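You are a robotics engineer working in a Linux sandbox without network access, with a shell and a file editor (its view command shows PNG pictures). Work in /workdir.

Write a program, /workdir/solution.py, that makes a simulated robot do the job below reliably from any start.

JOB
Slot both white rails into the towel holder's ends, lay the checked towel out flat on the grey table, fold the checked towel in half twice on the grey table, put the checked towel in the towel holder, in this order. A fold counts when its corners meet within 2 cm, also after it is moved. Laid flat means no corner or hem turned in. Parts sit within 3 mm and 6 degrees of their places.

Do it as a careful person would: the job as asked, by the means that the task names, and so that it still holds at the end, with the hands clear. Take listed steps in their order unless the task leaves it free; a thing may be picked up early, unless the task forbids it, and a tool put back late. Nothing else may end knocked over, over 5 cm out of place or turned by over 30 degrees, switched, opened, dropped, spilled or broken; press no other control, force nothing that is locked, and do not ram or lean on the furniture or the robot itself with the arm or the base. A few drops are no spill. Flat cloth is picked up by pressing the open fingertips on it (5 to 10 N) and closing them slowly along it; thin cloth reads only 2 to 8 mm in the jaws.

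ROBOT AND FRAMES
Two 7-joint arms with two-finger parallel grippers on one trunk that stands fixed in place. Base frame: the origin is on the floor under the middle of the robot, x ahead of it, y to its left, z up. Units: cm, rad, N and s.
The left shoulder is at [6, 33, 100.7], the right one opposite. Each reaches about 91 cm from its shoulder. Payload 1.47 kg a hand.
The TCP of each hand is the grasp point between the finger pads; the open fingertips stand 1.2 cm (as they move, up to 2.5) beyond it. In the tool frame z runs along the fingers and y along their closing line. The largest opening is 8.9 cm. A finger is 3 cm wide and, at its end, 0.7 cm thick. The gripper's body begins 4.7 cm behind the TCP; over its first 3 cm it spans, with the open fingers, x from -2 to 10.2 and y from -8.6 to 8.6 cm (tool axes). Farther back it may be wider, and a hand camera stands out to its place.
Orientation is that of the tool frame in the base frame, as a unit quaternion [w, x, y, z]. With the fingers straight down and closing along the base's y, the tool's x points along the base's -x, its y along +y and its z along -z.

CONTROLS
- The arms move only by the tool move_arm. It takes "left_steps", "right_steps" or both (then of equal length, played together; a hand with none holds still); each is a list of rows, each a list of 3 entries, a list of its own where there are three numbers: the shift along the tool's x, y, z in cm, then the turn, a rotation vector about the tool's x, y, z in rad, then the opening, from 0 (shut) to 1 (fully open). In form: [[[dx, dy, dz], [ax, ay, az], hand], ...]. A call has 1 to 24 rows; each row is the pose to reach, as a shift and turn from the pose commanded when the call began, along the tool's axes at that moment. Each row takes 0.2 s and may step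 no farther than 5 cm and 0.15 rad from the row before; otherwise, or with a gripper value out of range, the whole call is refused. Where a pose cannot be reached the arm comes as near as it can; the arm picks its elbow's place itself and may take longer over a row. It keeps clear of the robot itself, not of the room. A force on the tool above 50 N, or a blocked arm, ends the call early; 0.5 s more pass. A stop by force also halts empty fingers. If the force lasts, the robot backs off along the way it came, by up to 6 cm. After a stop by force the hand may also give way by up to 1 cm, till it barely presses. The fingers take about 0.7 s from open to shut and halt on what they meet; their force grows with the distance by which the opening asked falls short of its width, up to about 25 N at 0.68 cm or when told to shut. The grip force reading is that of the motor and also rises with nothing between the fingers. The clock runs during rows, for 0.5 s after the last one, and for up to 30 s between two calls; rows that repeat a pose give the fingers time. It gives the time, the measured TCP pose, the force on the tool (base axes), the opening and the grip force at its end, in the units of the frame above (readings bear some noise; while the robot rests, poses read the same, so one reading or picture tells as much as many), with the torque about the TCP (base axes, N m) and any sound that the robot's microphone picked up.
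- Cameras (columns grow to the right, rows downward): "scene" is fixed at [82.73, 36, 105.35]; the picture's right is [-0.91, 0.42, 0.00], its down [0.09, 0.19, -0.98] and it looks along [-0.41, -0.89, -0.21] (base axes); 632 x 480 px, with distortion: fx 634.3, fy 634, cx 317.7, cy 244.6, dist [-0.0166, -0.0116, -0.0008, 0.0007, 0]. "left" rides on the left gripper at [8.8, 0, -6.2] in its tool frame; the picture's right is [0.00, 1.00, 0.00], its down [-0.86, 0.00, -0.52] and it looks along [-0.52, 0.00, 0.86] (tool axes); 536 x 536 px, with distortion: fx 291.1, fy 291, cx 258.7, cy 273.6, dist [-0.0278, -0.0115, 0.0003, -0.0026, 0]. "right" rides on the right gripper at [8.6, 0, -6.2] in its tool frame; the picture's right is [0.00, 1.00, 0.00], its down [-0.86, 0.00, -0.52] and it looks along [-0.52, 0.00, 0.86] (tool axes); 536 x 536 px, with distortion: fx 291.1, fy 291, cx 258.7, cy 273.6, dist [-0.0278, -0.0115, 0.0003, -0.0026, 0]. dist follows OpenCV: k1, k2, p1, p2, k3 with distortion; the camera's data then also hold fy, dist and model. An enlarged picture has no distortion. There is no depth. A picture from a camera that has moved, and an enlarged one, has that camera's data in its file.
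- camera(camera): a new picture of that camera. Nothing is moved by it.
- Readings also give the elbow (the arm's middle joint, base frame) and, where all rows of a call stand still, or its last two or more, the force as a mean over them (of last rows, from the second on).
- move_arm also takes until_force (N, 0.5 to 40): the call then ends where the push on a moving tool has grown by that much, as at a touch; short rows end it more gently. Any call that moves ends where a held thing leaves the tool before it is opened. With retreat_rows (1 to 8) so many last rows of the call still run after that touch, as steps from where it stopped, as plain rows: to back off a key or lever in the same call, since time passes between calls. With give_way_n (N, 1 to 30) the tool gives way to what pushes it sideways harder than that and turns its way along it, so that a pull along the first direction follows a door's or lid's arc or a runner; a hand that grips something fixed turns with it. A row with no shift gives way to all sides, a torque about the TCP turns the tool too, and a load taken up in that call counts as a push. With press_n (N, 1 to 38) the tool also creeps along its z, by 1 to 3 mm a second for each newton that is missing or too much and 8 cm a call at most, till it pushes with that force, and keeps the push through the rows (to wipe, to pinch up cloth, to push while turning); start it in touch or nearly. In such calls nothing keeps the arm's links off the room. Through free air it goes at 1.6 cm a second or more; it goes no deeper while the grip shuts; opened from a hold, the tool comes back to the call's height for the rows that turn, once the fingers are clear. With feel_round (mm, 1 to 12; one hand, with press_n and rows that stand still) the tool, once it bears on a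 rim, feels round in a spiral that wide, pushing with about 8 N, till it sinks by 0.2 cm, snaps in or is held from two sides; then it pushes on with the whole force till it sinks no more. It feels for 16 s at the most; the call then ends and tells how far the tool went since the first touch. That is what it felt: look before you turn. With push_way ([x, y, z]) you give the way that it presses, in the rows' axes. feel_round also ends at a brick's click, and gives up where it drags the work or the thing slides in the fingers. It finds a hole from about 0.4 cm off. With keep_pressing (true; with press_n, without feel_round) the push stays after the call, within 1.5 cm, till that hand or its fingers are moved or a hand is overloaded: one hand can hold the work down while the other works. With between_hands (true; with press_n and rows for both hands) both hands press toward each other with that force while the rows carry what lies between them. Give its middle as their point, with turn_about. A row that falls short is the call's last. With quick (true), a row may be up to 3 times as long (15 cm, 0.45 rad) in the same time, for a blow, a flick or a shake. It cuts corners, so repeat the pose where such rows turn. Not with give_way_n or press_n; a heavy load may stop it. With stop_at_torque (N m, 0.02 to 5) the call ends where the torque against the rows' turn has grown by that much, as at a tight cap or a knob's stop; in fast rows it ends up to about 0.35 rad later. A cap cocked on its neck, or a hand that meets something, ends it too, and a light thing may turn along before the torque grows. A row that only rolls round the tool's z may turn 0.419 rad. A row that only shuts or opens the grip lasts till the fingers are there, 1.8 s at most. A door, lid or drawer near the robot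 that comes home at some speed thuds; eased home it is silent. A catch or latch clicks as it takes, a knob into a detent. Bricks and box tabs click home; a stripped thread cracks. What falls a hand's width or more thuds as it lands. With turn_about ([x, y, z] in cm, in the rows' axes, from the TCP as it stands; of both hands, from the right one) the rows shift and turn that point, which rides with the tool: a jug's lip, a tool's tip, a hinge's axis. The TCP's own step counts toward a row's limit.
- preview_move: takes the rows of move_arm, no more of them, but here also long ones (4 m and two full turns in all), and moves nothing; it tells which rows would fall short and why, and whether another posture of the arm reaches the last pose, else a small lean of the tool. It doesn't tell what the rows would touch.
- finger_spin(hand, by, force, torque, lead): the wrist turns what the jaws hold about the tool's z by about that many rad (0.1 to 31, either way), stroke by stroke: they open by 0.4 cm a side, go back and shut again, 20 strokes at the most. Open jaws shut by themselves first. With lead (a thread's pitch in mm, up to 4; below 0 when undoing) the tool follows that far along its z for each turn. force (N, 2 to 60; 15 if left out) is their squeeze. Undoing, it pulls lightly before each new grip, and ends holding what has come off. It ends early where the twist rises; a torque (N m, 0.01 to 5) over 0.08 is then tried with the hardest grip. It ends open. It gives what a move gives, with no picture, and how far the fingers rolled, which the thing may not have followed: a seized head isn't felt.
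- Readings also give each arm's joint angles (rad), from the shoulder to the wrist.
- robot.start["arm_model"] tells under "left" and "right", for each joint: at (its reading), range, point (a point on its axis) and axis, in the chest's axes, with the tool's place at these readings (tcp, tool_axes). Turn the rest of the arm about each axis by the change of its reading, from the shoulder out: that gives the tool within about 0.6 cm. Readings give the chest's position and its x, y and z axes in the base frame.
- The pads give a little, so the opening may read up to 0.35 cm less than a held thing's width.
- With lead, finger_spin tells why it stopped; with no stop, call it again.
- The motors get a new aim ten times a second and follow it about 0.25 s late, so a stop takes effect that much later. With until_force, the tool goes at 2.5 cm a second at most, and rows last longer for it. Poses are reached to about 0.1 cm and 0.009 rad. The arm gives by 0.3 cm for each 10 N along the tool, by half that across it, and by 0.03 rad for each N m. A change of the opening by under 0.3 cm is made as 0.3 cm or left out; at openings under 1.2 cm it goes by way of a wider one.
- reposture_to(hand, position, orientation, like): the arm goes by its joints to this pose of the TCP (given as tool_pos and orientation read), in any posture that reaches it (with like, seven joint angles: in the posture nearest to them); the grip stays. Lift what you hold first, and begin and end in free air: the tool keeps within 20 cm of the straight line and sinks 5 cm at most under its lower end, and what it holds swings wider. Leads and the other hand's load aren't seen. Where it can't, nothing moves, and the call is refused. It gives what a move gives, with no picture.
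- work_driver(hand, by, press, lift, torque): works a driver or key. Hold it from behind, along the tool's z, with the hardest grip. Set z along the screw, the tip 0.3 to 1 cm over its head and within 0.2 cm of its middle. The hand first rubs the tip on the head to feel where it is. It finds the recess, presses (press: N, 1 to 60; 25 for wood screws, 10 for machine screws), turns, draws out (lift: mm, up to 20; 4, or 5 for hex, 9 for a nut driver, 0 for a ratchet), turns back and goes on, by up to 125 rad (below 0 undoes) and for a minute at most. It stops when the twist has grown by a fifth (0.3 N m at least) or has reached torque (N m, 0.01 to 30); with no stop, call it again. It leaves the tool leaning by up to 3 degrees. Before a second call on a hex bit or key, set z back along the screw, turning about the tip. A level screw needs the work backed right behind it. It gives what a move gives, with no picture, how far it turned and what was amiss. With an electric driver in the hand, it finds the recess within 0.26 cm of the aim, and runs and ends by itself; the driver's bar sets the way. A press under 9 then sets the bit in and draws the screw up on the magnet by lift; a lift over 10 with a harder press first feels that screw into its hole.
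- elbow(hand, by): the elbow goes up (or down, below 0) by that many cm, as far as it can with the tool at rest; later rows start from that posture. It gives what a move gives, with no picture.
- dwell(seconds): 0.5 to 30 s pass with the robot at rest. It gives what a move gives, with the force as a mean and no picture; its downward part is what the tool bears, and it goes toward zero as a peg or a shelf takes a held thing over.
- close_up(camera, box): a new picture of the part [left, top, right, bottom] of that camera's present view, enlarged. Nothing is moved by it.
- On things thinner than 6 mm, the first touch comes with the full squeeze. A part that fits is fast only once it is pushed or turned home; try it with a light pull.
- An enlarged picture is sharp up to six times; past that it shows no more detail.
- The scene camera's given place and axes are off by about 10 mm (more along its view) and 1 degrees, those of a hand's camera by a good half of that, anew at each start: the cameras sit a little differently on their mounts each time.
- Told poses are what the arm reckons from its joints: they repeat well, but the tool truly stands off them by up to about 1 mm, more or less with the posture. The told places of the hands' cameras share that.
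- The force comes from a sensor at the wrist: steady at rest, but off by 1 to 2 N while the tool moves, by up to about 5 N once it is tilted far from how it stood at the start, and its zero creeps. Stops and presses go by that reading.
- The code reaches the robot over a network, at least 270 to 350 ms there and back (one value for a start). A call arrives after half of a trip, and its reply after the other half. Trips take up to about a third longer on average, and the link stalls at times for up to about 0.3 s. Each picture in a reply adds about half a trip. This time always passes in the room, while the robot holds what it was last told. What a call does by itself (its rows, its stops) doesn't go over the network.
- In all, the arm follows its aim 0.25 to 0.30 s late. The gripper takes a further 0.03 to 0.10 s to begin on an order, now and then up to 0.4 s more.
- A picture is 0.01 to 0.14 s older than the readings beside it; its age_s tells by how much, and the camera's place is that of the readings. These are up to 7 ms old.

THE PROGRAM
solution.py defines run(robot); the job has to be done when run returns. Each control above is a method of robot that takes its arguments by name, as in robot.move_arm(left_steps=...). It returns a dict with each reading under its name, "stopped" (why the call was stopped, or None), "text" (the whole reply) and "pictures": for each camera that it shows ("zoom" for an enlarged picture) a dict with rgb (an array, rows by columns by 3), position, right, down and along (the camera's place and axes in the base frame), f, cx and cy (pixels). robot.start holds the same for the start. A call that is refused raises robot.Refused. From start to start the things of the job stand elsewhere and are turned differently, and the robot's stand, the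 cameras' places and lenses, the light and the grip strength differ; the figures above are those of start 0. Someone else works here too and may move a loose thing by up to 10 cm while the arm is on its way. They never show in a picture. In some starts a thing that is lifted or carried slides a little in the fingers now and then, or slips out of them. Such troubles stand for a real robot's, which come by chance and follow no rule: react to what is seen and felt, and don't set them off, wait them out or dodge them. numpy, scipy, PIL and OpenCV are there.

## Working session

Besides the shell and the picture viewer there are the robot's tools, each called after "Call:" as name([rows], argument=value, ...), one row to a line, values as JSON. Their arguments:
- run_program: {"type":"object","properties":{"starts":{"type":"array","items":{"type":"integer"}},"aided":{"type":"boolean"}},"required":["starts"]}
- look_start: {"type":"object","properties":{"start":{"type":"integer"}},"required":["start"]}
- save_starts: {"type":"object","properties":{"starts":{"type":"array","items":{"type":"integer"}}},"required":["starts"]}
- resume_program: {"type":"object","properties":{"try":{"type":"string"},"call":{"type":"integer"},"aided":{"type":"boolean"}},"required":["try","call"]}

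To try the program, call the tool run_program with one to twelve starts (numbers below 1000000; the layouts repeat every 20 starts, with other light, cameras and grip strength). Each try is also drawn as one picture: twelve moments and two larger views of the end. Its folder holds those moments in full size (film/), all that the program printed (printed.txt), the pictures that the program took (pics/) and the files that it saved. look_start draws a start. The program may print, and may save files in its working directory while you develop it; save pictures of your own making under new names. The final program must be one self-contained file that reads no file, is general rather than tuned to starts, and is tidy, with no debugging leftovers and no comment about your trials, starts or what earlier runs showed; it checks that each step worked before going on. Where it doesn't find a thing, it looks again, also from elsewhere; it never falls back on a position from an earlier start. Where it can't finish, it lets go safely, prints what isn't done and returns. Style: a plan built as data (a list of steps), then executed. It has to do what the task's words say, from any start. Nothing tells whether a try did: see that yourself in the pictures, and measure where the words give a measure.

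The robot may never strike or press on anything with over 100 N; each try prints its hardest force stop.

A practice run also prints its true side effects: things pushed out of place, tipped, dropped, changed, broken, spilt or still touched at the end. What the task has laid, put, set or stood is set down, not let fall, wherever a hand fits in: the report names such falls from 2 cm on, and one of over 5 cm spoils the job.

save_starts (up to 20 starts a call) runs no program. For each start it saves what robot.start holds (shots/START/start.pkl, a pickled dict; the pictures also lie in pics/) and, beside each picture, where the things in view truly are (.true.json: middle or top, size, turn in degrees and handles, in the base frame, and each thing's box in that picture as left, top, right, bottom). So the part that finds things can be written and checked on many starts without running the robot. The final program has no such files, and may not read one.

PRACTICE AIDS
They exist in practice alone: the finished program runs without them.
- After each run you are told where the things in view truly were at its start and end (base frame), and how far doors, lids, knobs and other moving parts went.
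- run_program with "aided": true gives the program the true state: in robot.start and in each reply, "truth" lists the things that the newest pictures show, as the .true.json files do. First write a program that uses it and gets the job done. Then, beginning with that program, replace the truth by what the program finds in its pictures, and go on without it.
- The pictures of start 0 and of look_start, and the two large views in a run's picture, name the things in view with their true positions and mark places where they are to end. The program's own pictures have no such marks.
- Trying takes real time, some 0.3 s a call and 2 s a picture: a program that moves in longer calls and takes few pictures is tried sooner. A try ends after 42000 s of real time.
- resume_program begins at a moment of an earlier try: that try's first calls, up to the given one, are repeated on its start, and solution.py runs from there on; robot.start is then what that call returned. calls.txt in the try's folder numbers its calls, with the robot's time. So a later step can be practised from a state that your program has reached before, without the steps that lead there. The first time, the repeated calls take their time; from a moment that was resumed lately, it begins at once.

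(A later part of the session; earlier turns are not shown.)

```bash
cd /workdir; wc -l src/* dev/*.py
```

```text
    71 src/00_head.py
   212 src/10_arms.py
   141 src/20_view.py
   287 src/30_holder.py
   285 src/40_rails.py
   210 src/50_cloth.py
   326 src/60_towel.py
   149 src/70_folds.py
    85 src/90_plan.py
   259 dev/base.py
     1 dev/cal4.py
    18 dev/e1.py
     9 dev/e10.py
    11 dev/e11.py
    17 dev/e12.py
    24 dev/e2.py
    16 dev/e3.py
    22 dev/e4.py
    37 dev/e5.py
    18 dev/e6.py
    13 dev/e7.py
    17 dev/e8.py
     9 dev/e9.py
     6 dev/f1.py
    21 dev/g1.py
    23 dev/h1.py
    22 dev/h2.py
    19 dev/h3.py
    32 dev/h4.py
    33 dev/h5.py
    35 dev/h6.py
    52 dev/h7.py
    22 dev/kit.py
    24 dev/lay.py
    37 dev/log.py
    27 dev/mkstate.py
    15 dev/mont.py
    14 dev/r1.py
    10 dev/s1.py
     3 dev/short.py
    13 dev/states.py
    15 dev/t1.py
    11 dev/t10.py
    21 dev/t11.py
    13 dev/t12.py
    20 dev/t13.py
    21 dev/t2.py
    25 dev/t20.py
    14 dev/t21.py
    29 dev/t3.py
    24 dev/t4.py
    27 dev/t5.py
    11 dev/t6.py
    16 dev/t7.py
     9 dev/t8.py
     6 dev/t9.py
    12 dev/tools.py
    12 dev/u1.py
     5 dev/u2.py
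    17 dev/undef.py
     1 dev/var.py
     4 dev/which.py
  2958 total
```

```bash
cd /workdir; cat src/00_head.py src/10_arms.py src/20_view.py
```

```text
"""Slot two rails into a towel holder, spread a towel, fold it twice and lay it in the holder.

Lengths are in cm, angles in rad, forces in N; places are in the robot's base frame.
"""
import collections
import contextlib
import itertools
import math
from dataclasses import dataclass, replace
from functools import partial
from typing import Callable

import cv2
import numpy as np
from scipy import ndimage, optimize
from scipy.spatial.transform import Rotation

PI = math.pi
HANDS = ("left", "right")
TABLE_Z = 74.0


class Trouble(Exception):
    """A step did not go as planned."""


class Slipped(Trouble):
    """A hand has lost what it held."""


class Missed(Trouble):
    """The jaws have shut without what they were to take."""


class OutOfReach(Trouble):
    """An arm has stopped short of its pose."""


def unit(v):
    v = np.asarray(v, float)
    return v / np.linalg.norm(v)


def heading(angle):
    return np.array([math.cos(angle), math.sin(angle)])


def angle_of(v):
    return math.atan2(v[1], v[0])


def left_of(v):
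    return np.array([-v[1], v[0]])


def at_height(xy, z):
    xy = np.asarray(xy, float)[..., :2]
    return np.concatenate([xy, np.full(xy.shape[:-1] + (1,), float(z))], axis=-1)


def nearest_turn(angle, near, period=PI):
    """The angle, give or take whole periods, that lies closest to near."""
    return angle + period * round((near - angle) / period)


def rectangle(centre, angle, length, width):
    along = heading(angle)
    signs = np.array([[1, 1], [-1, 1], [-1, -1], [1, -1]]) / 2
    return np.asarray(centre)[:2] + signs[:, :1] * length * along + signs[:, 1:] * width * left_of(along)


# ---------------------------------------------------------------- arms

SHOULDER = {"left": np.array([6.0, 33.0, 100.7]), "right": np.array([6.0, -33.0, 100.7])}
WRIST_BACK, WRIST_ASIDE, WRIST_RANGE = 24.68, 7.6, 63.8
FULL_GAP, FINGER_WIDTH = 8.89, 3.0
ROWS_PER_CALL = 24
ROW_TURN = 0.135


def orientation(yaw, lean=(0.0, 0.0)):
    """Tool axes with the fingers down, turned by yaw and then leant toward the given (x, y).

    At yaw 0 the jaws close along y and the camera is on the robot's side.
    """
    tip = Rotation.from_rotvec([lean[1], -lean[0], 0.0])
    return (tip * Rotation.from_euler("z", yaw)).as_matrix() @ np.diag([-1.0, 1.0, -1.0])


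def outward(hand, pos):
    return unit(np.asarray(pos)[:2] - SHOULDER[hand][:2])


def easy_yaw(hand, pos):
    """The yaw in the middle of the wrist's range."""
    return angle_of(outward(hand, pos)) + PI


def closing_yaw(hand, pos, line):
    """The easier of the two yaws that close the jaws along this line."""
    return nearest_turn(angle_of(line) - PI / 2, easy_yaw(hand, pos))


def stretch(hand, pos, axes):
    """How far the wrist is from the shoulder in this pose."""
    span = np.asarray(pos) - WRIST_BACK * axes[:, 2] - SHOULDER[hand]
    along = span @ axes[:, 2]
    return math.hypot(along, math.sqrt(max(span @ span - along**2, 0.0)) - WRIST_ASIDE)


def lean_to_reach(hand, pos, lean=(0.0, 0.0), way=None, limit=WRIST_RANGE):
    """The given lean, with as little added along way (default: outward) as brings pos into reach."""
    out = outward(hand, pos)
    way = out if way is None else unit(way) * math.copysign(1.0, np.dot(way, out))
    lean = np.asarray(lean, float)
    amounts = np.arange(0.0, 1.8, 0.01)
    spans = []
    for amount in amounts:
        spans.append(stretch(hand, pos, orientation(0.0, lean + amount * way)))
        if spans[-1] <= limit:
            break
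    return lean + amounts[int(np.argmin(spans))] * way


def tip_length(gap):
    """How far the fingertips stand beyond the TCP at this opening."""
    return 2.5 - 0.0155 * gap**2


@dataclass
class Aim:
    """Where a hand is to go. A yaw or gap of None stays as it is."""
    pos: np.ndarray
    yaw: float = None
    gap: float = None
    lean: tuple = (0.0, 0.0)

    @classmethod
    def of(cls, pos, axes):
        fingers = axes[:, 2]
        sideways = np.linalg.norm(fingers[:2])
        lean = fingers[:2] * math.atan2(sideways, -fingers[2]) / max(sideways, 1e-9)
        turn = orientation(0.0, lean).T @ axes
        return cls(pos, -math.atan2(turn[1, 0], turn[0, 0]), None, lean)


def fingertips_at(hand, point, yaw, gap=None, lean=(0.0, 0.0)):
    """The pose that has the fingertips over this point, with their lowest edge at its height.

    Near the table the hand leans for reach across its closing line, so that both fingers stay level.
    """
    pos, length = np.asarray(point, float) + [0, 0, 2.5], tip_length(gap or 0.0)
    low = point[2] < TABLE_Z + 10 and abs(heading(yaw) @ outward(hand, pos)) > 0.5
    for _ in range(3):
        full_lean = lean_to_reach(hand, pos, lean, heading(yaw) if low else None)
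        axes = orientation(yaw, full_lean)
        pos = point - length * axes[:, 2] + [0, 0, FINGER_WIDTH / 2 * abs(axes[2, 0])]
    return Aim(pos, yaw, gap, full_lean)


PARKED = {"left": Aim(np.array([28.0, 38.0, 108.0]), PI, FULL_GAP),
          "right": Aim(np.array([30.0, -55.0, 108.0]), PI, FULL_GAP)}


class Arms:
    """Moves the hands along straight legs and keeps their latest readings."""

    def __init__(self, robot):
        self.robot = robot
        self.readings = dict(robot.start)
        self.gap = {hand: self.width(hand) for hand in HANDS}
        self.holding = set()

    def call(self, control, **arguments):
        try:
            reply = getattr(self.robot, control)(**arguments)
        except self.robot.Refused as refusal:
            raise Trouble(f"{control} was refused: {refusal}") from refusal
        if control != "preview_move":
            self.readings.update(reply)
        return reply

    def pos(self, hand):
        return np.array(self.readings[hand + "_tool_pos"], float)

    def axes(self, hand):
        w, x, y, z = self.readings[hand + "_orientation"]
        return Rotation.from_quat([x, y, z, w]).as_matrix()

    def width(self, hand):
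        return self.readings[hand + "_gripper_width"]

    def force(self, hand):
        return np.array(self.readings[hand + "_wrist_force"], float)

    def here(self, hand):
        """The present pose as an Aim."""
        aim = Aim.of(self.pos(hand), self.axes(hand))
        roll = self.readings[hand + "_joint angles"][6] * (1 if hand == "left" else -1)
        return replace(aim, yaw=nearest_turn(aim.yaw, easy_yaw(hand, aim.pos) + roll, 2 * PI), gap=self.gap[hand])

    def _frames(self, legs, step):
        """Poses, one for each row, that lead through the legs; a leg maps hands to Aims."""
        last = {hand: self.here(hand) for leg in legs for hand in leg}
        frames = []
        for leg in legs:
            goal = dict(last)
            for hand, aim in leg.items():
                pos = np.asarray(aim.pos, float)
                yaw = last[hand].yaw if aim.yaw is None else aim.yaw
                goal[hand] = Aim(pos, nearest_turn(yaw, easy_yaw(hand, pos), 2 * PI),
                                 last[hand].gap if aim.gap is None else aim.gap, lean_to_reach(hand, pos, aim.lean))
            count = max(max(np.linalg.norm(goal[hand].pos - last[hand].pos) / step,
                            math.hypot(goal[hand].yaw - last[hand].yaw,
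                                       np.linalg.norm(goal[hand].lean - last[hand].lean)) / ROW_TURN, 1)
                        for hand in goal)
            while True:
                part = [{hand: self._between(hand, last[hand], goal[hand], share) for hand in goal}
                        for share in np.linspace(0, 1, math.ceil(count) + 1)]
                turns = [Rotation.from_matrix(a[hand][1].T @ b[hand][1]).magnitude()
                         for a, b in zip(part, part[1:]) for hand in goal]
                if max(turns) <= ROW_TURN or count > 150:
                    break
                count *= 1.15
            frames += part[1:]
            last = goal
        return frames

    @staticmethod
    def _between(hand, start, end, share):
        pos = start.pos + share * (end.pos - start.pos)
        lean = lean_to_reach(hand, pos, start.lean + share * (end.lean - start.lean), limit=WRIST_RANGE + 0.7)
        return pos, orientation(start.yaw + share * (end.yaw - start.yaw), lean), end.gap

    def _rows(self, frames):
        rows = {}
        for hand in frames[0]:
            pos, axes = self.pos(hand), self.axes(hand)
            rows[hand + "_steps"] = [
                [(axes.T @ (p - pos)).tolist(), Rotation.from_matrix(axes.T @ r).as_rotvec().tolist(),
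                 float(np.clip(gap / FULL_GAP, 0, 1))] for p, r, gap in (frame[hand] for frame in frames)]
        return rows

    def play(self, frames, **options):
        """Runs the frames. True if they all ran, False if a touch that was asked for ended them."""
        while frames:
            part, frames = frames[:ROWS_PER_CALL], frames[ROWS_PER_CALL:]
            reply = self.call("move_arm", **self._rows(part), **options)
            self.gap.update({hand: frame[2] for hand, frame in part[-1].items()})
            stopped = reply["stopped"]
            if stopped and "left the tool" in stopped:
                if any(f"{hand} hand" in stopped for hand in self.holding):
                    raise Slipped(stopped)
                away = [sum(np.linalg.norm(f[hand][0] - self.pos(hand)) +
                            10 * np.linalg.norm(f[hand][1] - self.axes(hand)) for hand in f) for f in part]
                frames = part[int(np.argmin(away)):] + frames
            elif stopped and "until_force" in options and "limit" not in stopped:
                return False
            elif stopped:
                raise Trouble(stopped)
            elif "out of reach" in reply["text"]:
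                if any(np.linalg.norm(f[0] - self.pos(hand)) > 1.0 for hand, f in part[-1].items()):
                    raise OutOfReach(next(line for line in reply["text"].splitlines() if "out of reach" in line))
        return True

    def go(self, *legs, step=4.5, rest=0, **options):
        """Moves through the legs, at most step a row, then rests for so many rows."""
        frames = self._frames(legs, step)
        return self.play(frames + frames[-1:] * rest, **options)

    def can_go(self, *legs):
        frames = self._frames(legs, 4.5)
        keep = np.unique(np.linspace(0, len(frames) - 1, ROWS_PER_CALL).round().astype(int))
        return "every row is in reach" in self.call("preview_move", **self._rows([frames[i] for i in keep]))

    def shifted(self, hand, shift, gap=None):
        here = self.here(hand)
        return replace(here, pos=here.pos + shift, gap=gap)

    def fingertips(self, hand):
        return self.pos(hand) + tip_length(self.width(hand)) * self.axes(hand)[:, 2]


# ---------------------------------------------------------------- pictures

LENS = np.array([8.6, 0.0, -6.4])
CLEAR_TILT = 0.27
CLEAR_WAY = np.array([-math.sin(CLEAR_TILT), 0.0, math.cos(CLEAR_TILT)])


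def tone(colours):
    red, green, blue = np.moveaxis(np.log(colours + 4.0), -1, 0)
    return np.stack([red - green, green - blue, green], axis=-1)


class View:
    """A picture of a hand camera. mount (a turn and a shift in the camera's axes) corrects its stated place."""

    def __init__(self, picture, mount, hand_open=True):
        self.hand_open = hand_open
        self.rgb = np.asarray(picture["rgb"])
        self.mount = mount
        self.stated_place = np.array(picture["position"], float)
        self.stated_axes = np.array([picture["right"], picture["down"], picture["along"]], float).T
        self.focal = np.array([picture["f"], picture.get("fy", picture["f"])], float)
        self.middle = np.array([picture["cx"], picture["cy"]], float)
        self.dist = np.array(picture.get("dist", np.zeros(5)), float)
        tones = tone(self.rgb[:int(self.middle[1]):4, ::4].astype(np.float32)).reshape(-1, 3)
        pale = tones[(tones[:, 0] < 0.13) & (abs(tones[:, 1] - 0.1) < 0.17) & (tones[:, 2] > 4.4)]
        self.table_tone = np.median(pale if len(pale) else tones, axis=0)

    def pose(self, mount=None):
        mount = self.mount if mount is None else mount
        return (self.stated_place + self.stated_axes @ mount[3:],
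                self.stated_axes @ Rotation.from_rotvec(mount[:3]).as_matrix())

    def project(self, points, mount=None):
        place, axes = self.pose(mount)
        local = (points - place) @ axes
        x, y = np.moveaxis(np.clip(local[..., :2] / np.maximum(local[..., 2:], 1e-3), -1.3, 1.3), -1, 0)
        k1, k2, p1, p2, k3 = self.dist
        r2 = x * x + y * y
        scale = 1 + r2 * (k1 + r2 * (k2 + r2 * k3))
        bent = np.stack([x * scale + 2 * p1 * x * y + p2 * (r2 + 2 * x * x),
                         y * scale + p1 * (r2 + 2 * y * y) + 2 * p2 * x * y], axis=-1)
        return bent * self.focal + self.middle

    def clear(self, pixels):
        """Which pixels lie inside the picture and beside the hand."""
        height, width = self.rgb.shape[:2]
        x, y = np.moveaxis((pixels - self.middle) / self.focal, -1, 0)
        inside = (pixels > 2).all(-1) & (pixels[..., 0] < width - 3) & (pixels[..., 1] < height - 3)
        beside = abs(x) < 0.27 if self.hand_open else (abs(x) < 0.14) | (abs(x) > 0.42)
        return inside & ((y < 0.13) | (beside & (y < 0.62)))

    def colours(self, pixels):
        pixels = pixels.astype(np.float32)
        return cv2.remap(self.rgb.astype(np.float32), pixels[..., 0], pixels[..., 1], cv2.INTER_LINEAR,
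                         borderMode=cv2.BORDER_REPLICATE)

    def tones(self, points):
        """Redness, yellowness and lightness against the table at a grid of points, and which are in view."""
        pixels = self.project(points)
        return tone(self.colours(pixels)) - self.table_tone, self.clear(pixels)


class Eye:
    """The right hand's camera."""

    def __init__(self, arms):
        self.arms = arms
        self.mount = np.zeros(6)

    def snap(self):
        picture = self.arms.call("camera", camera="right")["pictures"]["right"]
        return View(picture, self.mount, self.arms.width("right") > 8)

    @staticmethod
    def aim_at(target, distance, yaw):
        """A pose that has the target amid the clear part of the picture, as steeply as the arm can."""
        for slant in np.arange(0.0, 1.0, 0.05):
            lean = -CLEAR_TILT * heading(yaw) + slant * outward("right", target)
            axes = orientation(yaw, lean)
            pos = np.asarray(target) - axes @ (distance * CLEAR_WAY + LENS)
            if stretch("right", pos, axes) <= WRIST_RANGE:
                break
        return Aim(pos, yaw, FULL_GAP, lean)

    def look(self, target, distance, yaw=PI / 2):
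        """A picture of the target, from as near to the chosen pose as the arm comes."""
        with contextlib.suppress(OutOfReach):
            self.arms.go({"right": self.aim_at(at_height(target, TABLE_Z), distance, yaw)}, rest=1)
        return self.snap()


class Chart:
    """A square grid over the table, for pictures redrawn as if from straight above. Rows run along x."""

    def __init__(self, centre, half, cell):
        self.cell = cell
        self.origin = np.asarray(centre, float)[:2] - half
        self.size = int(2 * half / cell) + 1
        self.points = self.origin + cell * np.moveaxis(np.indices((self.size, self.size)), 0, -1)

    def draw(self, view, z=TABLE_Z):
        return view.tones(at_height(self.points, z))

    def place(self, pixels):
        """Table coordinates of OpenCV points."""
        return self.origin + self.cell * np.asarray(pixels, float)[..., ::-1]

    def pixel(self, points):
        return ((np.asarray(points, float)[..., :2] - self.origin) / self.cell)[..., ::-1]

    def disc(self, radius):
        size = 2 * max(1, round(radius / self.cell)) + 1
        return cv2.getStructuringElement(cv2.MORPH_ELLIPSE, (size, size))

    def tidy(self, mask, close, clean):
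        """The mask with gaps up to one radius closed and specks up to the other removed."""
        mask = cv2.morphologyEx(mask.astype(np.uint8), cv2.MORPH_CLOSE, self.disc(close))
        return cv2.morphologyEx(mask, cv2.MORPH_OPEN, self.disc(clean)) > 0

    def grown(self, mask, radius):
        return cv2.dilate(mask.astype(np.uint8), self.disc(radius)) > 0

    def patches(self, mask, least_area):
        """The connected parts of a mask, largest first."""
        labels, count = ndimage.label(mask)
        areas = np.bincount(labels.ravel(), minlength=count + 1)[1:] * self.cell**2
        return [labels == k + 1 for k in np.argsort(-areas) if areas[k] >= least_area]

    def box_round(self, mask):
        """Centre, direction of the long side, length and width of the least rectangle round a mask."""
        corners = cv2.boxPoints(cv2.minAreaRect(self.points[mask].astype(np.float32))).astype(float)
        short, long = sorted([corners[1] - corners[0], corners[2] - corners[1]], key=np.linalg.norm)
        return corners.mean(0), angle_of(long), np.linalg.norm(long), np.linalg.norm(short)

    def fill(self, polygon):
        mask = np.zeros((self.size, self.size), np.uint8)
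        cv2.fillPoly(mask, [np.int32(np.round(self.pixel(polygon) * 16))], 1, shift=4)
        return mask > 0
```

```bash
cd /workdir; cat src/30_holder.py
```

```text
# ---------------------------------------------------------------- seeing the holder and the rails

HOLDER_SIZE = np.array([34.0, 23.0, 5.0])
BOARD = 0.8
FLOOR_Z, RIM_Z = TABLE_Z + BOARD, TABLE_Z + HOLDER_SIZE[2]
SLOT_OFFSET, SLOT_WIDTH, RIB = 15.6, 1.8, 0.4
RAIL_SIZE, RAIL_ROUNDING = np.array([21.2, 1.4, 4.2]), 0.13
MOUNT_SPREAD = np.array([0.01, 0.01, 0.01, 0.5, 0.5, 0.8])
BOX_EDGES = [(a, a | bit) for a in range(8) for bit in (1, 2, 4) if not a & bit]
BOX_CORNERS = np.array([[(k >> axis & 1) - 0.5 for axis in range(3)] for k in range(8)])


FIXED = (0.0,) * 6
ON_TABLE = (1.0, 1.0, 0.0, 0.0, 0.0, 0.1)
CLOSE_BY = (0.5, 0.5, 0.2, 0.003, 0.003, 0.02)
IN_JAWS = (1.0, 0.2, 0.5, 0.0, 0.05, 0.0)
FALLEN = (1.0, 1.0, 1.0, 0.03, 0.1, 0.1)


@dataclass
class Body:
    """A rigid thing made of boxes, each a middle and a size in the thing's own axes.

    The thing reaches by rounding beyond its boxes. play tells how freely it may be shifted along and
    turned about its axes to fit a picture.
    """
    boxes: list
    white: bool
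    centre: np.ndarray
    axes: np.ndarray
    rounding: float = 0.0
    play: tuple = ON_TABLE

    @property
    def angle(self):
        return angle_of(self.axes[:, 0])

    def moved(self, change):
        return replace(self, centre=self.to_world(change[:3]),
                       axes=self.axes @ Rotation.from_rotvec(change[3:]).as_matrix())

    def to_world(self, local):
        return self.centre + np.asarray(local) @ self.axes.T

    def to_local(self, points):
        return (np.asarray(points) - self.centre) @ self.axes

    def depth(self, origin, rays):
        """How far along each ray the thing is met, or infinity."""
        start, rays = self.to_local(origin), rays @ self.axes + 1e-12
        nearest = np.full(len(rays), np.inf)
        for middle, size in self.boxes:
            one, other = (middle - size / 2 - start) / rays, (middle + size / 2 - start) / rays
            enter, leave = np.minimum(one, other).max(1), np.maximum(one, other).min(1)
            nearest = np.where((enter < leave) & (enter > 0), np.minimum(nearest, enter), nearest)
        return nearest

    def edge_points(self, spacing):
        """Points along the edges and the edges' directions there, in the thing's own axes."""
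        points, ways = [], []
        for middle, size in self.boxes:
            corners = middle + BOX_CORNERS * size
            for a, b in BOX_EDGES:
                span = corners[b] - corners[a]
                count = max(5, int(np.linalg.norm(span) / spacing))
                points.append(corners[a] + span * np.linspace(0, 1, count + 2)[1:-1, None])
                ways.append(np.tile(unit(span), (count, 1)))
        return np.concatenate(points), np.concatenate(ways)


def level_axes(angle):
    return Rotation.from_euler("z", angle).as_matrix()


def holder_at(centre, angle):
    length, width, height = HOLDER_SIZE
    boxes = [([0, 0, BOARD / 2], [length, width, BOARD])]
    for side in (1, -1):
        boxes.append(([0, side * (width - BOARD) / 2, height / 2], [length, BOARD, height]))
        for end in (1, -1):
            boxes.append(([end * (SLOT_OFFSET + (SLOT_WIDTH + RIB) / 2), side * (width - 3 * BOARD) / 2, height / 2],
                          [RIB, BOARD, height]))
    return Body(list(np.array(boxes, float)), False, at_height(centre, TABLE_Z), level_axes(angle))


def rail_at(centre, angle, ground=FLOOR_Z):
    return Body([(np.zeros(3), RAIL_SIZE - 2 * RAIL_ROUNDING)], True, at_height(centre, ground + RAIL_SIZE[2] / 2),
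                level_axes(angle), RAIL_ROUNDING)


def rail_in_slot(holder, end):
    return rail_at(holder.to_world([end * SLOT_OFFSET, 0, 0]), holder.angle + PI / 2)


def is_wood(tones):
    red, yellow = tones[..., 0], tones[..., 1]
    return (red > 0.12) & (yellow > 0.05) & (yellow < 1.6 * red)


def spot_holder(view, near):
    """A rough pose of the holder, or None."""
    chart = Chart(near, 50, 0.4)
    tones, seen = chart.draw(view, TABLE_Z + 2.5)
    patches = chart.patches(chart.tidy(chart.tidy(is_wood(tones) & seen, 0.4, 0.8), 2.0, 3.0), 150)
    return holder_at(*chart.box_round(patches[0])[:2]) if patches else None


def locate_holder(view, rough):
    """The holder fitted to a picture, and the share of its outline found.

    A slotted rail hides the end of the floor, so the lengthwise place is first taken from the walls' tops.
    """
    holder = fit_bodies([view], [rough], view.mount, reaches=(16, 8))[0][0]
    along = np.arange(-22, 22.01, 0.1)
    tops = [[(x, side * (HOLDER_SIZE[1] - BOARD) / 2, HOLDER_SIZE[2]) for x in along] for side in (1, -1)]
    tones, seen = view.tones(holder.to_world(tops))
    wooden = np.where(seen, np.clip(tones[..., 0] / 0.1 - 1, -1, 1), 0).sum(0)
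    shift = max(np.arange(-3.5, 3.51, 0.1), key=lambda x: wooden[abs(along - x) < HOLDER_SIZE[0] / 2].sum())
    bodies, _, shares = fit_bodies([view], [holder.moved([shift, 0, 0, 0, 0, 0])], view.mount, reaches=(4, 2, 2))
    return bodies[0], shares[0]


def is_seated(view, holder, end):
    """Whether a rail is down in this slot: its inner face shows pale, and its outline is in place."""
    home = rail_in_slot(holder, end)
    face = np.array([[(along, end * RAIL_SIZE[1] / 2, up) for along in range(-9, 10)] for up in (-1.2, 0, 1.2)])
    floor = [[(x, y, BOARD) for x in range(-14, 15, 2)] for y in range(-9, 10, 2)]
    face_hue, floor_hue = (paleness(view.colours(view.project(points)))
                           for points in (home.to_world(face), holder.to_world(floor)))
    covered = np.mean(face_hue > np.percentile(floor_hue, 30) + 0.07)
    bodies, _, shares = fit_bodies([view], [home, replace(holder, play=FIXED)], view.mount, reaches=(4, 2))
    log("  end", end, covered, np.median(face_hue), np.percentile(floor_hue, 30), shares[0], home.to_local(bodies[0].centre), math.degrees(bodies[0].angle - home.angle))
    return (covered > 0.3 and shares[0] > 0.55 and np.linalg.norm(bodies[0].centre - home.centre) < 0.4 and
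            abs(nearest_turn(bodies[0].angle - home.angle, 0)) < 0.025)


def spot_rails(view, holder, filled=()):
    """Rough poses of the loose rails in and about the holder: bright bars, sought in every direction."""
    chart = Chart(holder.centre, 34, 0.25)
    tones, seen = chart.draw(view, FLOOR_Z + RAIL_SIZE[2] - 0.5)
    blue = tones[..., 2] - tones[..., 1]
    wood = is_wood(tones) & seen
    if not wood.any():
        return []
    inside = chart.fill(rectangle(holder.centre, holder.angle, HOLDER_SIZE[0] + 6, HOLDER_SIZE[1]))
    levels = [min(np.median(blue[wood]), -0.2), 0.0, max(np.percentile(blue[inside & seen], 98), 0.2)]
    white = np.where(seen, np.interp(blue, levels, [0, 0.55, 1]), 0.55).astype(np.float32)
    for end in filled:
        inside &= ~chart.fill(rectangle(rail_in_slot(holder, end).centre, holder.angle, 5, HOLDER_SIZE[1]))
    stencil = Chart((0, 0), 13, chart.cell)
    shapes = list(itertools.product(holder.angle + np.radians(np.arange(0, 180, 3)), RAIL_SIZE[1:]))
    scores = []
    for angle, width in shapes:
        bar = stencil.fill(rectangle((0, 0), angle, RAIL_SIZE[0], width))
        tips = stencil.fill(rectangle((0, 0), angle, RAIL_SIZE[0] + 2, width)) & ~bar
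        flanks = [stencil.fill(rectangle(side * (width / 2 + 1.4) * left_of(heading(angle)), angle, RAIL_SIZE[0], 1.4))
                  for side in (1, -1)]
        bar, tips, *flanks = (cv2.filter2D(white, -1, np.float32(part / part.sum())) for part in [bar, tips] + flanks)
        scores.append((bar - 0.85 * np.maximum(*flanks) - 0.15 * np.minimum(*flanks) - 0.1 * tips) * inside)
    scores, rails = np.array(scores), []
    while len(rails) + len(filled) < 2 and scores.max() > 0.2:
        k, row, column = np.unravel_index(scores.argmax(), scores.shape)
        log("  spotted", float(scores.max()), shapes[k][1])
        rails.append(rail_at(chart.points[row, column], shapes[k][0]))
        scores[:, chart.fill(rectangle(rails[-1].centre, shapes[k][0], 2 * RAIL_SIZE[0], 5.0))] = 0
    return rails


def resting_poses(view, rough):
    """How a rail spotted in this picture may rest: on edge or on its side, each end on the floor or propped up."""
    lens = view.pose()[0]
    rays = rough.to_world(RAIL_SIZE * [[0.5, 0, 0.4], [-0.5, 0, 0.4]]) - lens
    for roll, height in ((0.0, RAIL_SIZE[2]), (-PI / 2, RAIL_SIZE[1])):
        for props in ((0, 0), (0, 4.2), (4.2, 0), (0, 2), (2, 0), (4.2, 4.2)):
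            tops = lens + rays * ((FLOOR_Z + height + np.array(props) - lens[2]) / rays[:, 2])[:, None]
            along = unit(tops[0] - tops[1])
            axes = level_axes(angle_of(along)) @ Rotation.from_euler("xy", [roll, -math.asin(along[2])]).as_matrix()
            yield replace(rough, centre=tops.mean(0) - [0, 0, height / 2], axes=axes, play=FALLEN)


def locate_rail(views, rough, others):
    """The pose of a loose rail that fits the pictures best, and the share of its outline found."""
    best, best_share = None, 0.0
    for guess in resting_poses(views[0], rough):
        bodies, _, shares = fit_bodies(views, [guess] + others, views[0].mount, reaches=(14, 7, 3, 2))
        log("  guess", shares[0], others[-1].to_local(bodies[0].centre), bodies[0].axes[2])
        if shares[0] > best_share:
            best, best_share = bodies[0], shares[0]
        if best_share > 0.85:
            break
    return best, best_share


def paleness(colours, black=30):
    """High for white and grey, low for wood and for what is darker than black."""
    return colours[..., 2] / (colours[..., 0] + black)


def find_steps(colours, by_hue, black):
    """Where each row of colours steps from dark or wooden to pale, and whether it does."""
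    if by_hue:
        profiles = 200 * paleness(ndimage.gaussian_filter1d(colours, 3.0, axis=1), black)
    else:
        change = colours[:, -6:].mean(1) - colours[:, :6].mean(1)
        profiles = np.einsum("ijk,ik->ij", colours, change) / (np.linalg.norm(change, axis=1, keepdims=True) + 1)
        profiles *= (paleness(colours[:, -6:].mean(1), black) > paleness(colours[:, :6].mean(1), black) + 0.06)[:, None]
    slopes = ndimage.gaussian_filter1d(profiles, 3.0, order=1)
    peaks = slopes[:, 8:-8].argmax(1) + 8
    before, top, after = (slopes[np.arange(len(peaks)), peaks + k] for k in (-1, 0, 1))
    return (peaks + 0.5 * (before - after) / np.minimum(before - 2 * top + after, -1e-6),
            (top > 0.8) & (top >= before) & (top >= after))


def match_edges(view, mount, bodies, reach):
    """Finds, within reach pixels of where the bodies' outlines should be, where they are in the picture.

    Gives for each body its outline points (own axes), the pixels found, the outline's normals there,
    and the number of points that were sought.
    """
    place, _ = view.pose(mount)
    offsets = np.arange(-reach - 2, reach + 2.01, 0.25)
    matches = []
    for body in bodies:
        local, ways = body.edge_points(0.6)
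        points, ways = body.to_world(local), ways @ body.axes.T
        rays = points - place
        aside = np.cross(rays, ways)
        aside *= (np.linalg.norm(rays, axis=1) / view.focal[0] / (np.linalg.norm(aside, axis=1) + 1e-9))[:, None]

        def pale_at(shift):
            depths = np.array([other.depth(place, rays + shift * aside) for other in bodies])
            whites = np.array([other.white for other in bodies])[depths.argmin(0)]
            return np.where(np.isinf(depths.min(0)), 1.0, whites)

        rise = pale_at(0.05) - pale_at(-0.05)
        hidden = np.min([other.depth(place, rays) for other in bodies], axis=0) < 0.999
        pixels = view.project(points, mount)
        usable = (rise != 0) & (rise == pale_at(2.5) - pale_at(-2.5)) & ~hidden & view.clear(pixels)
        if not usable.any():
            matches.append((local[:0], pixels[:0], pixels[:0], 0))
            continue
        tangents = view.project(points + 0.1 * ways, mount) - pixels
        normals = tangents[:, ::-1] * [-1, 1] / (np.linalg.norm(tangents, axis=1, keepdims=True) + 1e-9)
        normals *= np.sign(np.sum(normals * (view.project(points + aside, mount) - pixels), 1) * rise)[:, None]
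        local, pixels, normals = local[usable], pixels[usable], normals[usable]
        rim = view.project(points + body.rounding * aside / np.linalg.norm(aside, axis=1, keepdims=True), mount)
        bulge = abs(np.sum((rim[usable] - pixels) * normals, 1))
        lines = pixels[:, None] + (offsets - bulge[:, None])[..., None] * normals[:, None]
        shifts, good = find_steps(view.colours(lines), reach > 2, 30 if body.white else 3)
        matches.append((local[good], (pixels + (offsets[0] + 0.25 * shifts[:, None]) * normals)[good], normals[good], len(local)))
    return matches


def fit_bodies(views, bodies, mount, calibrate=False, reaches=(8, 4, 2, 2)):
    """Shifts and turns the bodies on the table till their outlines fit the pictures.

    With calibrate, the camera's mount is fitted too. Gives the bodies, the mount, and for each body the
    share of its outline that was found in its place.
    """
    scale = np.concatenate([body.play for body in bodies] + [MOUNT_SPREAD * calibrate])
    free = scale > 0
    for reach in reaches:
        matches = [match_edges(view, mount, bodies, reach) for view in views]

        def unpack(values):
            changes = np.zeros(len(scale))
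            changes[free] = values * scale[free]
            return [body.moved(change) for body, change in zip(bodies, changes.reshape(-1, 6))], mount + changes[-6:]

        def misses(values):
            moved, trial = unpack(values)
            return [np.concatenate([np.sum((view.project(body.to_world(found[k][0]), trial) - found[k][1]) *
                                           found[k][2], 1) for view, found in zip(views, matches)])
                    for k, body in enumerate(moved)]

        def cost(values):
            miss = np.concatenate(misses(values))
            return np.concatenate([miss / (1 + (8 * miss / reach)**2)**0.25, 0.2 * reach * values,
                                   math.sqrt(2 * reach) * unpack(values)[1] / MOUNT_SPREAD])

        values = optimize.least_squares(cost, np.zeros(free.sum()), max_nfev=20).x
        shares = [np.sum(abs(miss) < 1.4) / max(12, sum(found[k][3] for found in matches))
                  for k, miss in enumerate(misses(values))]
        bodies, mount = unpack(values)
    return bodies, mount, shares
```

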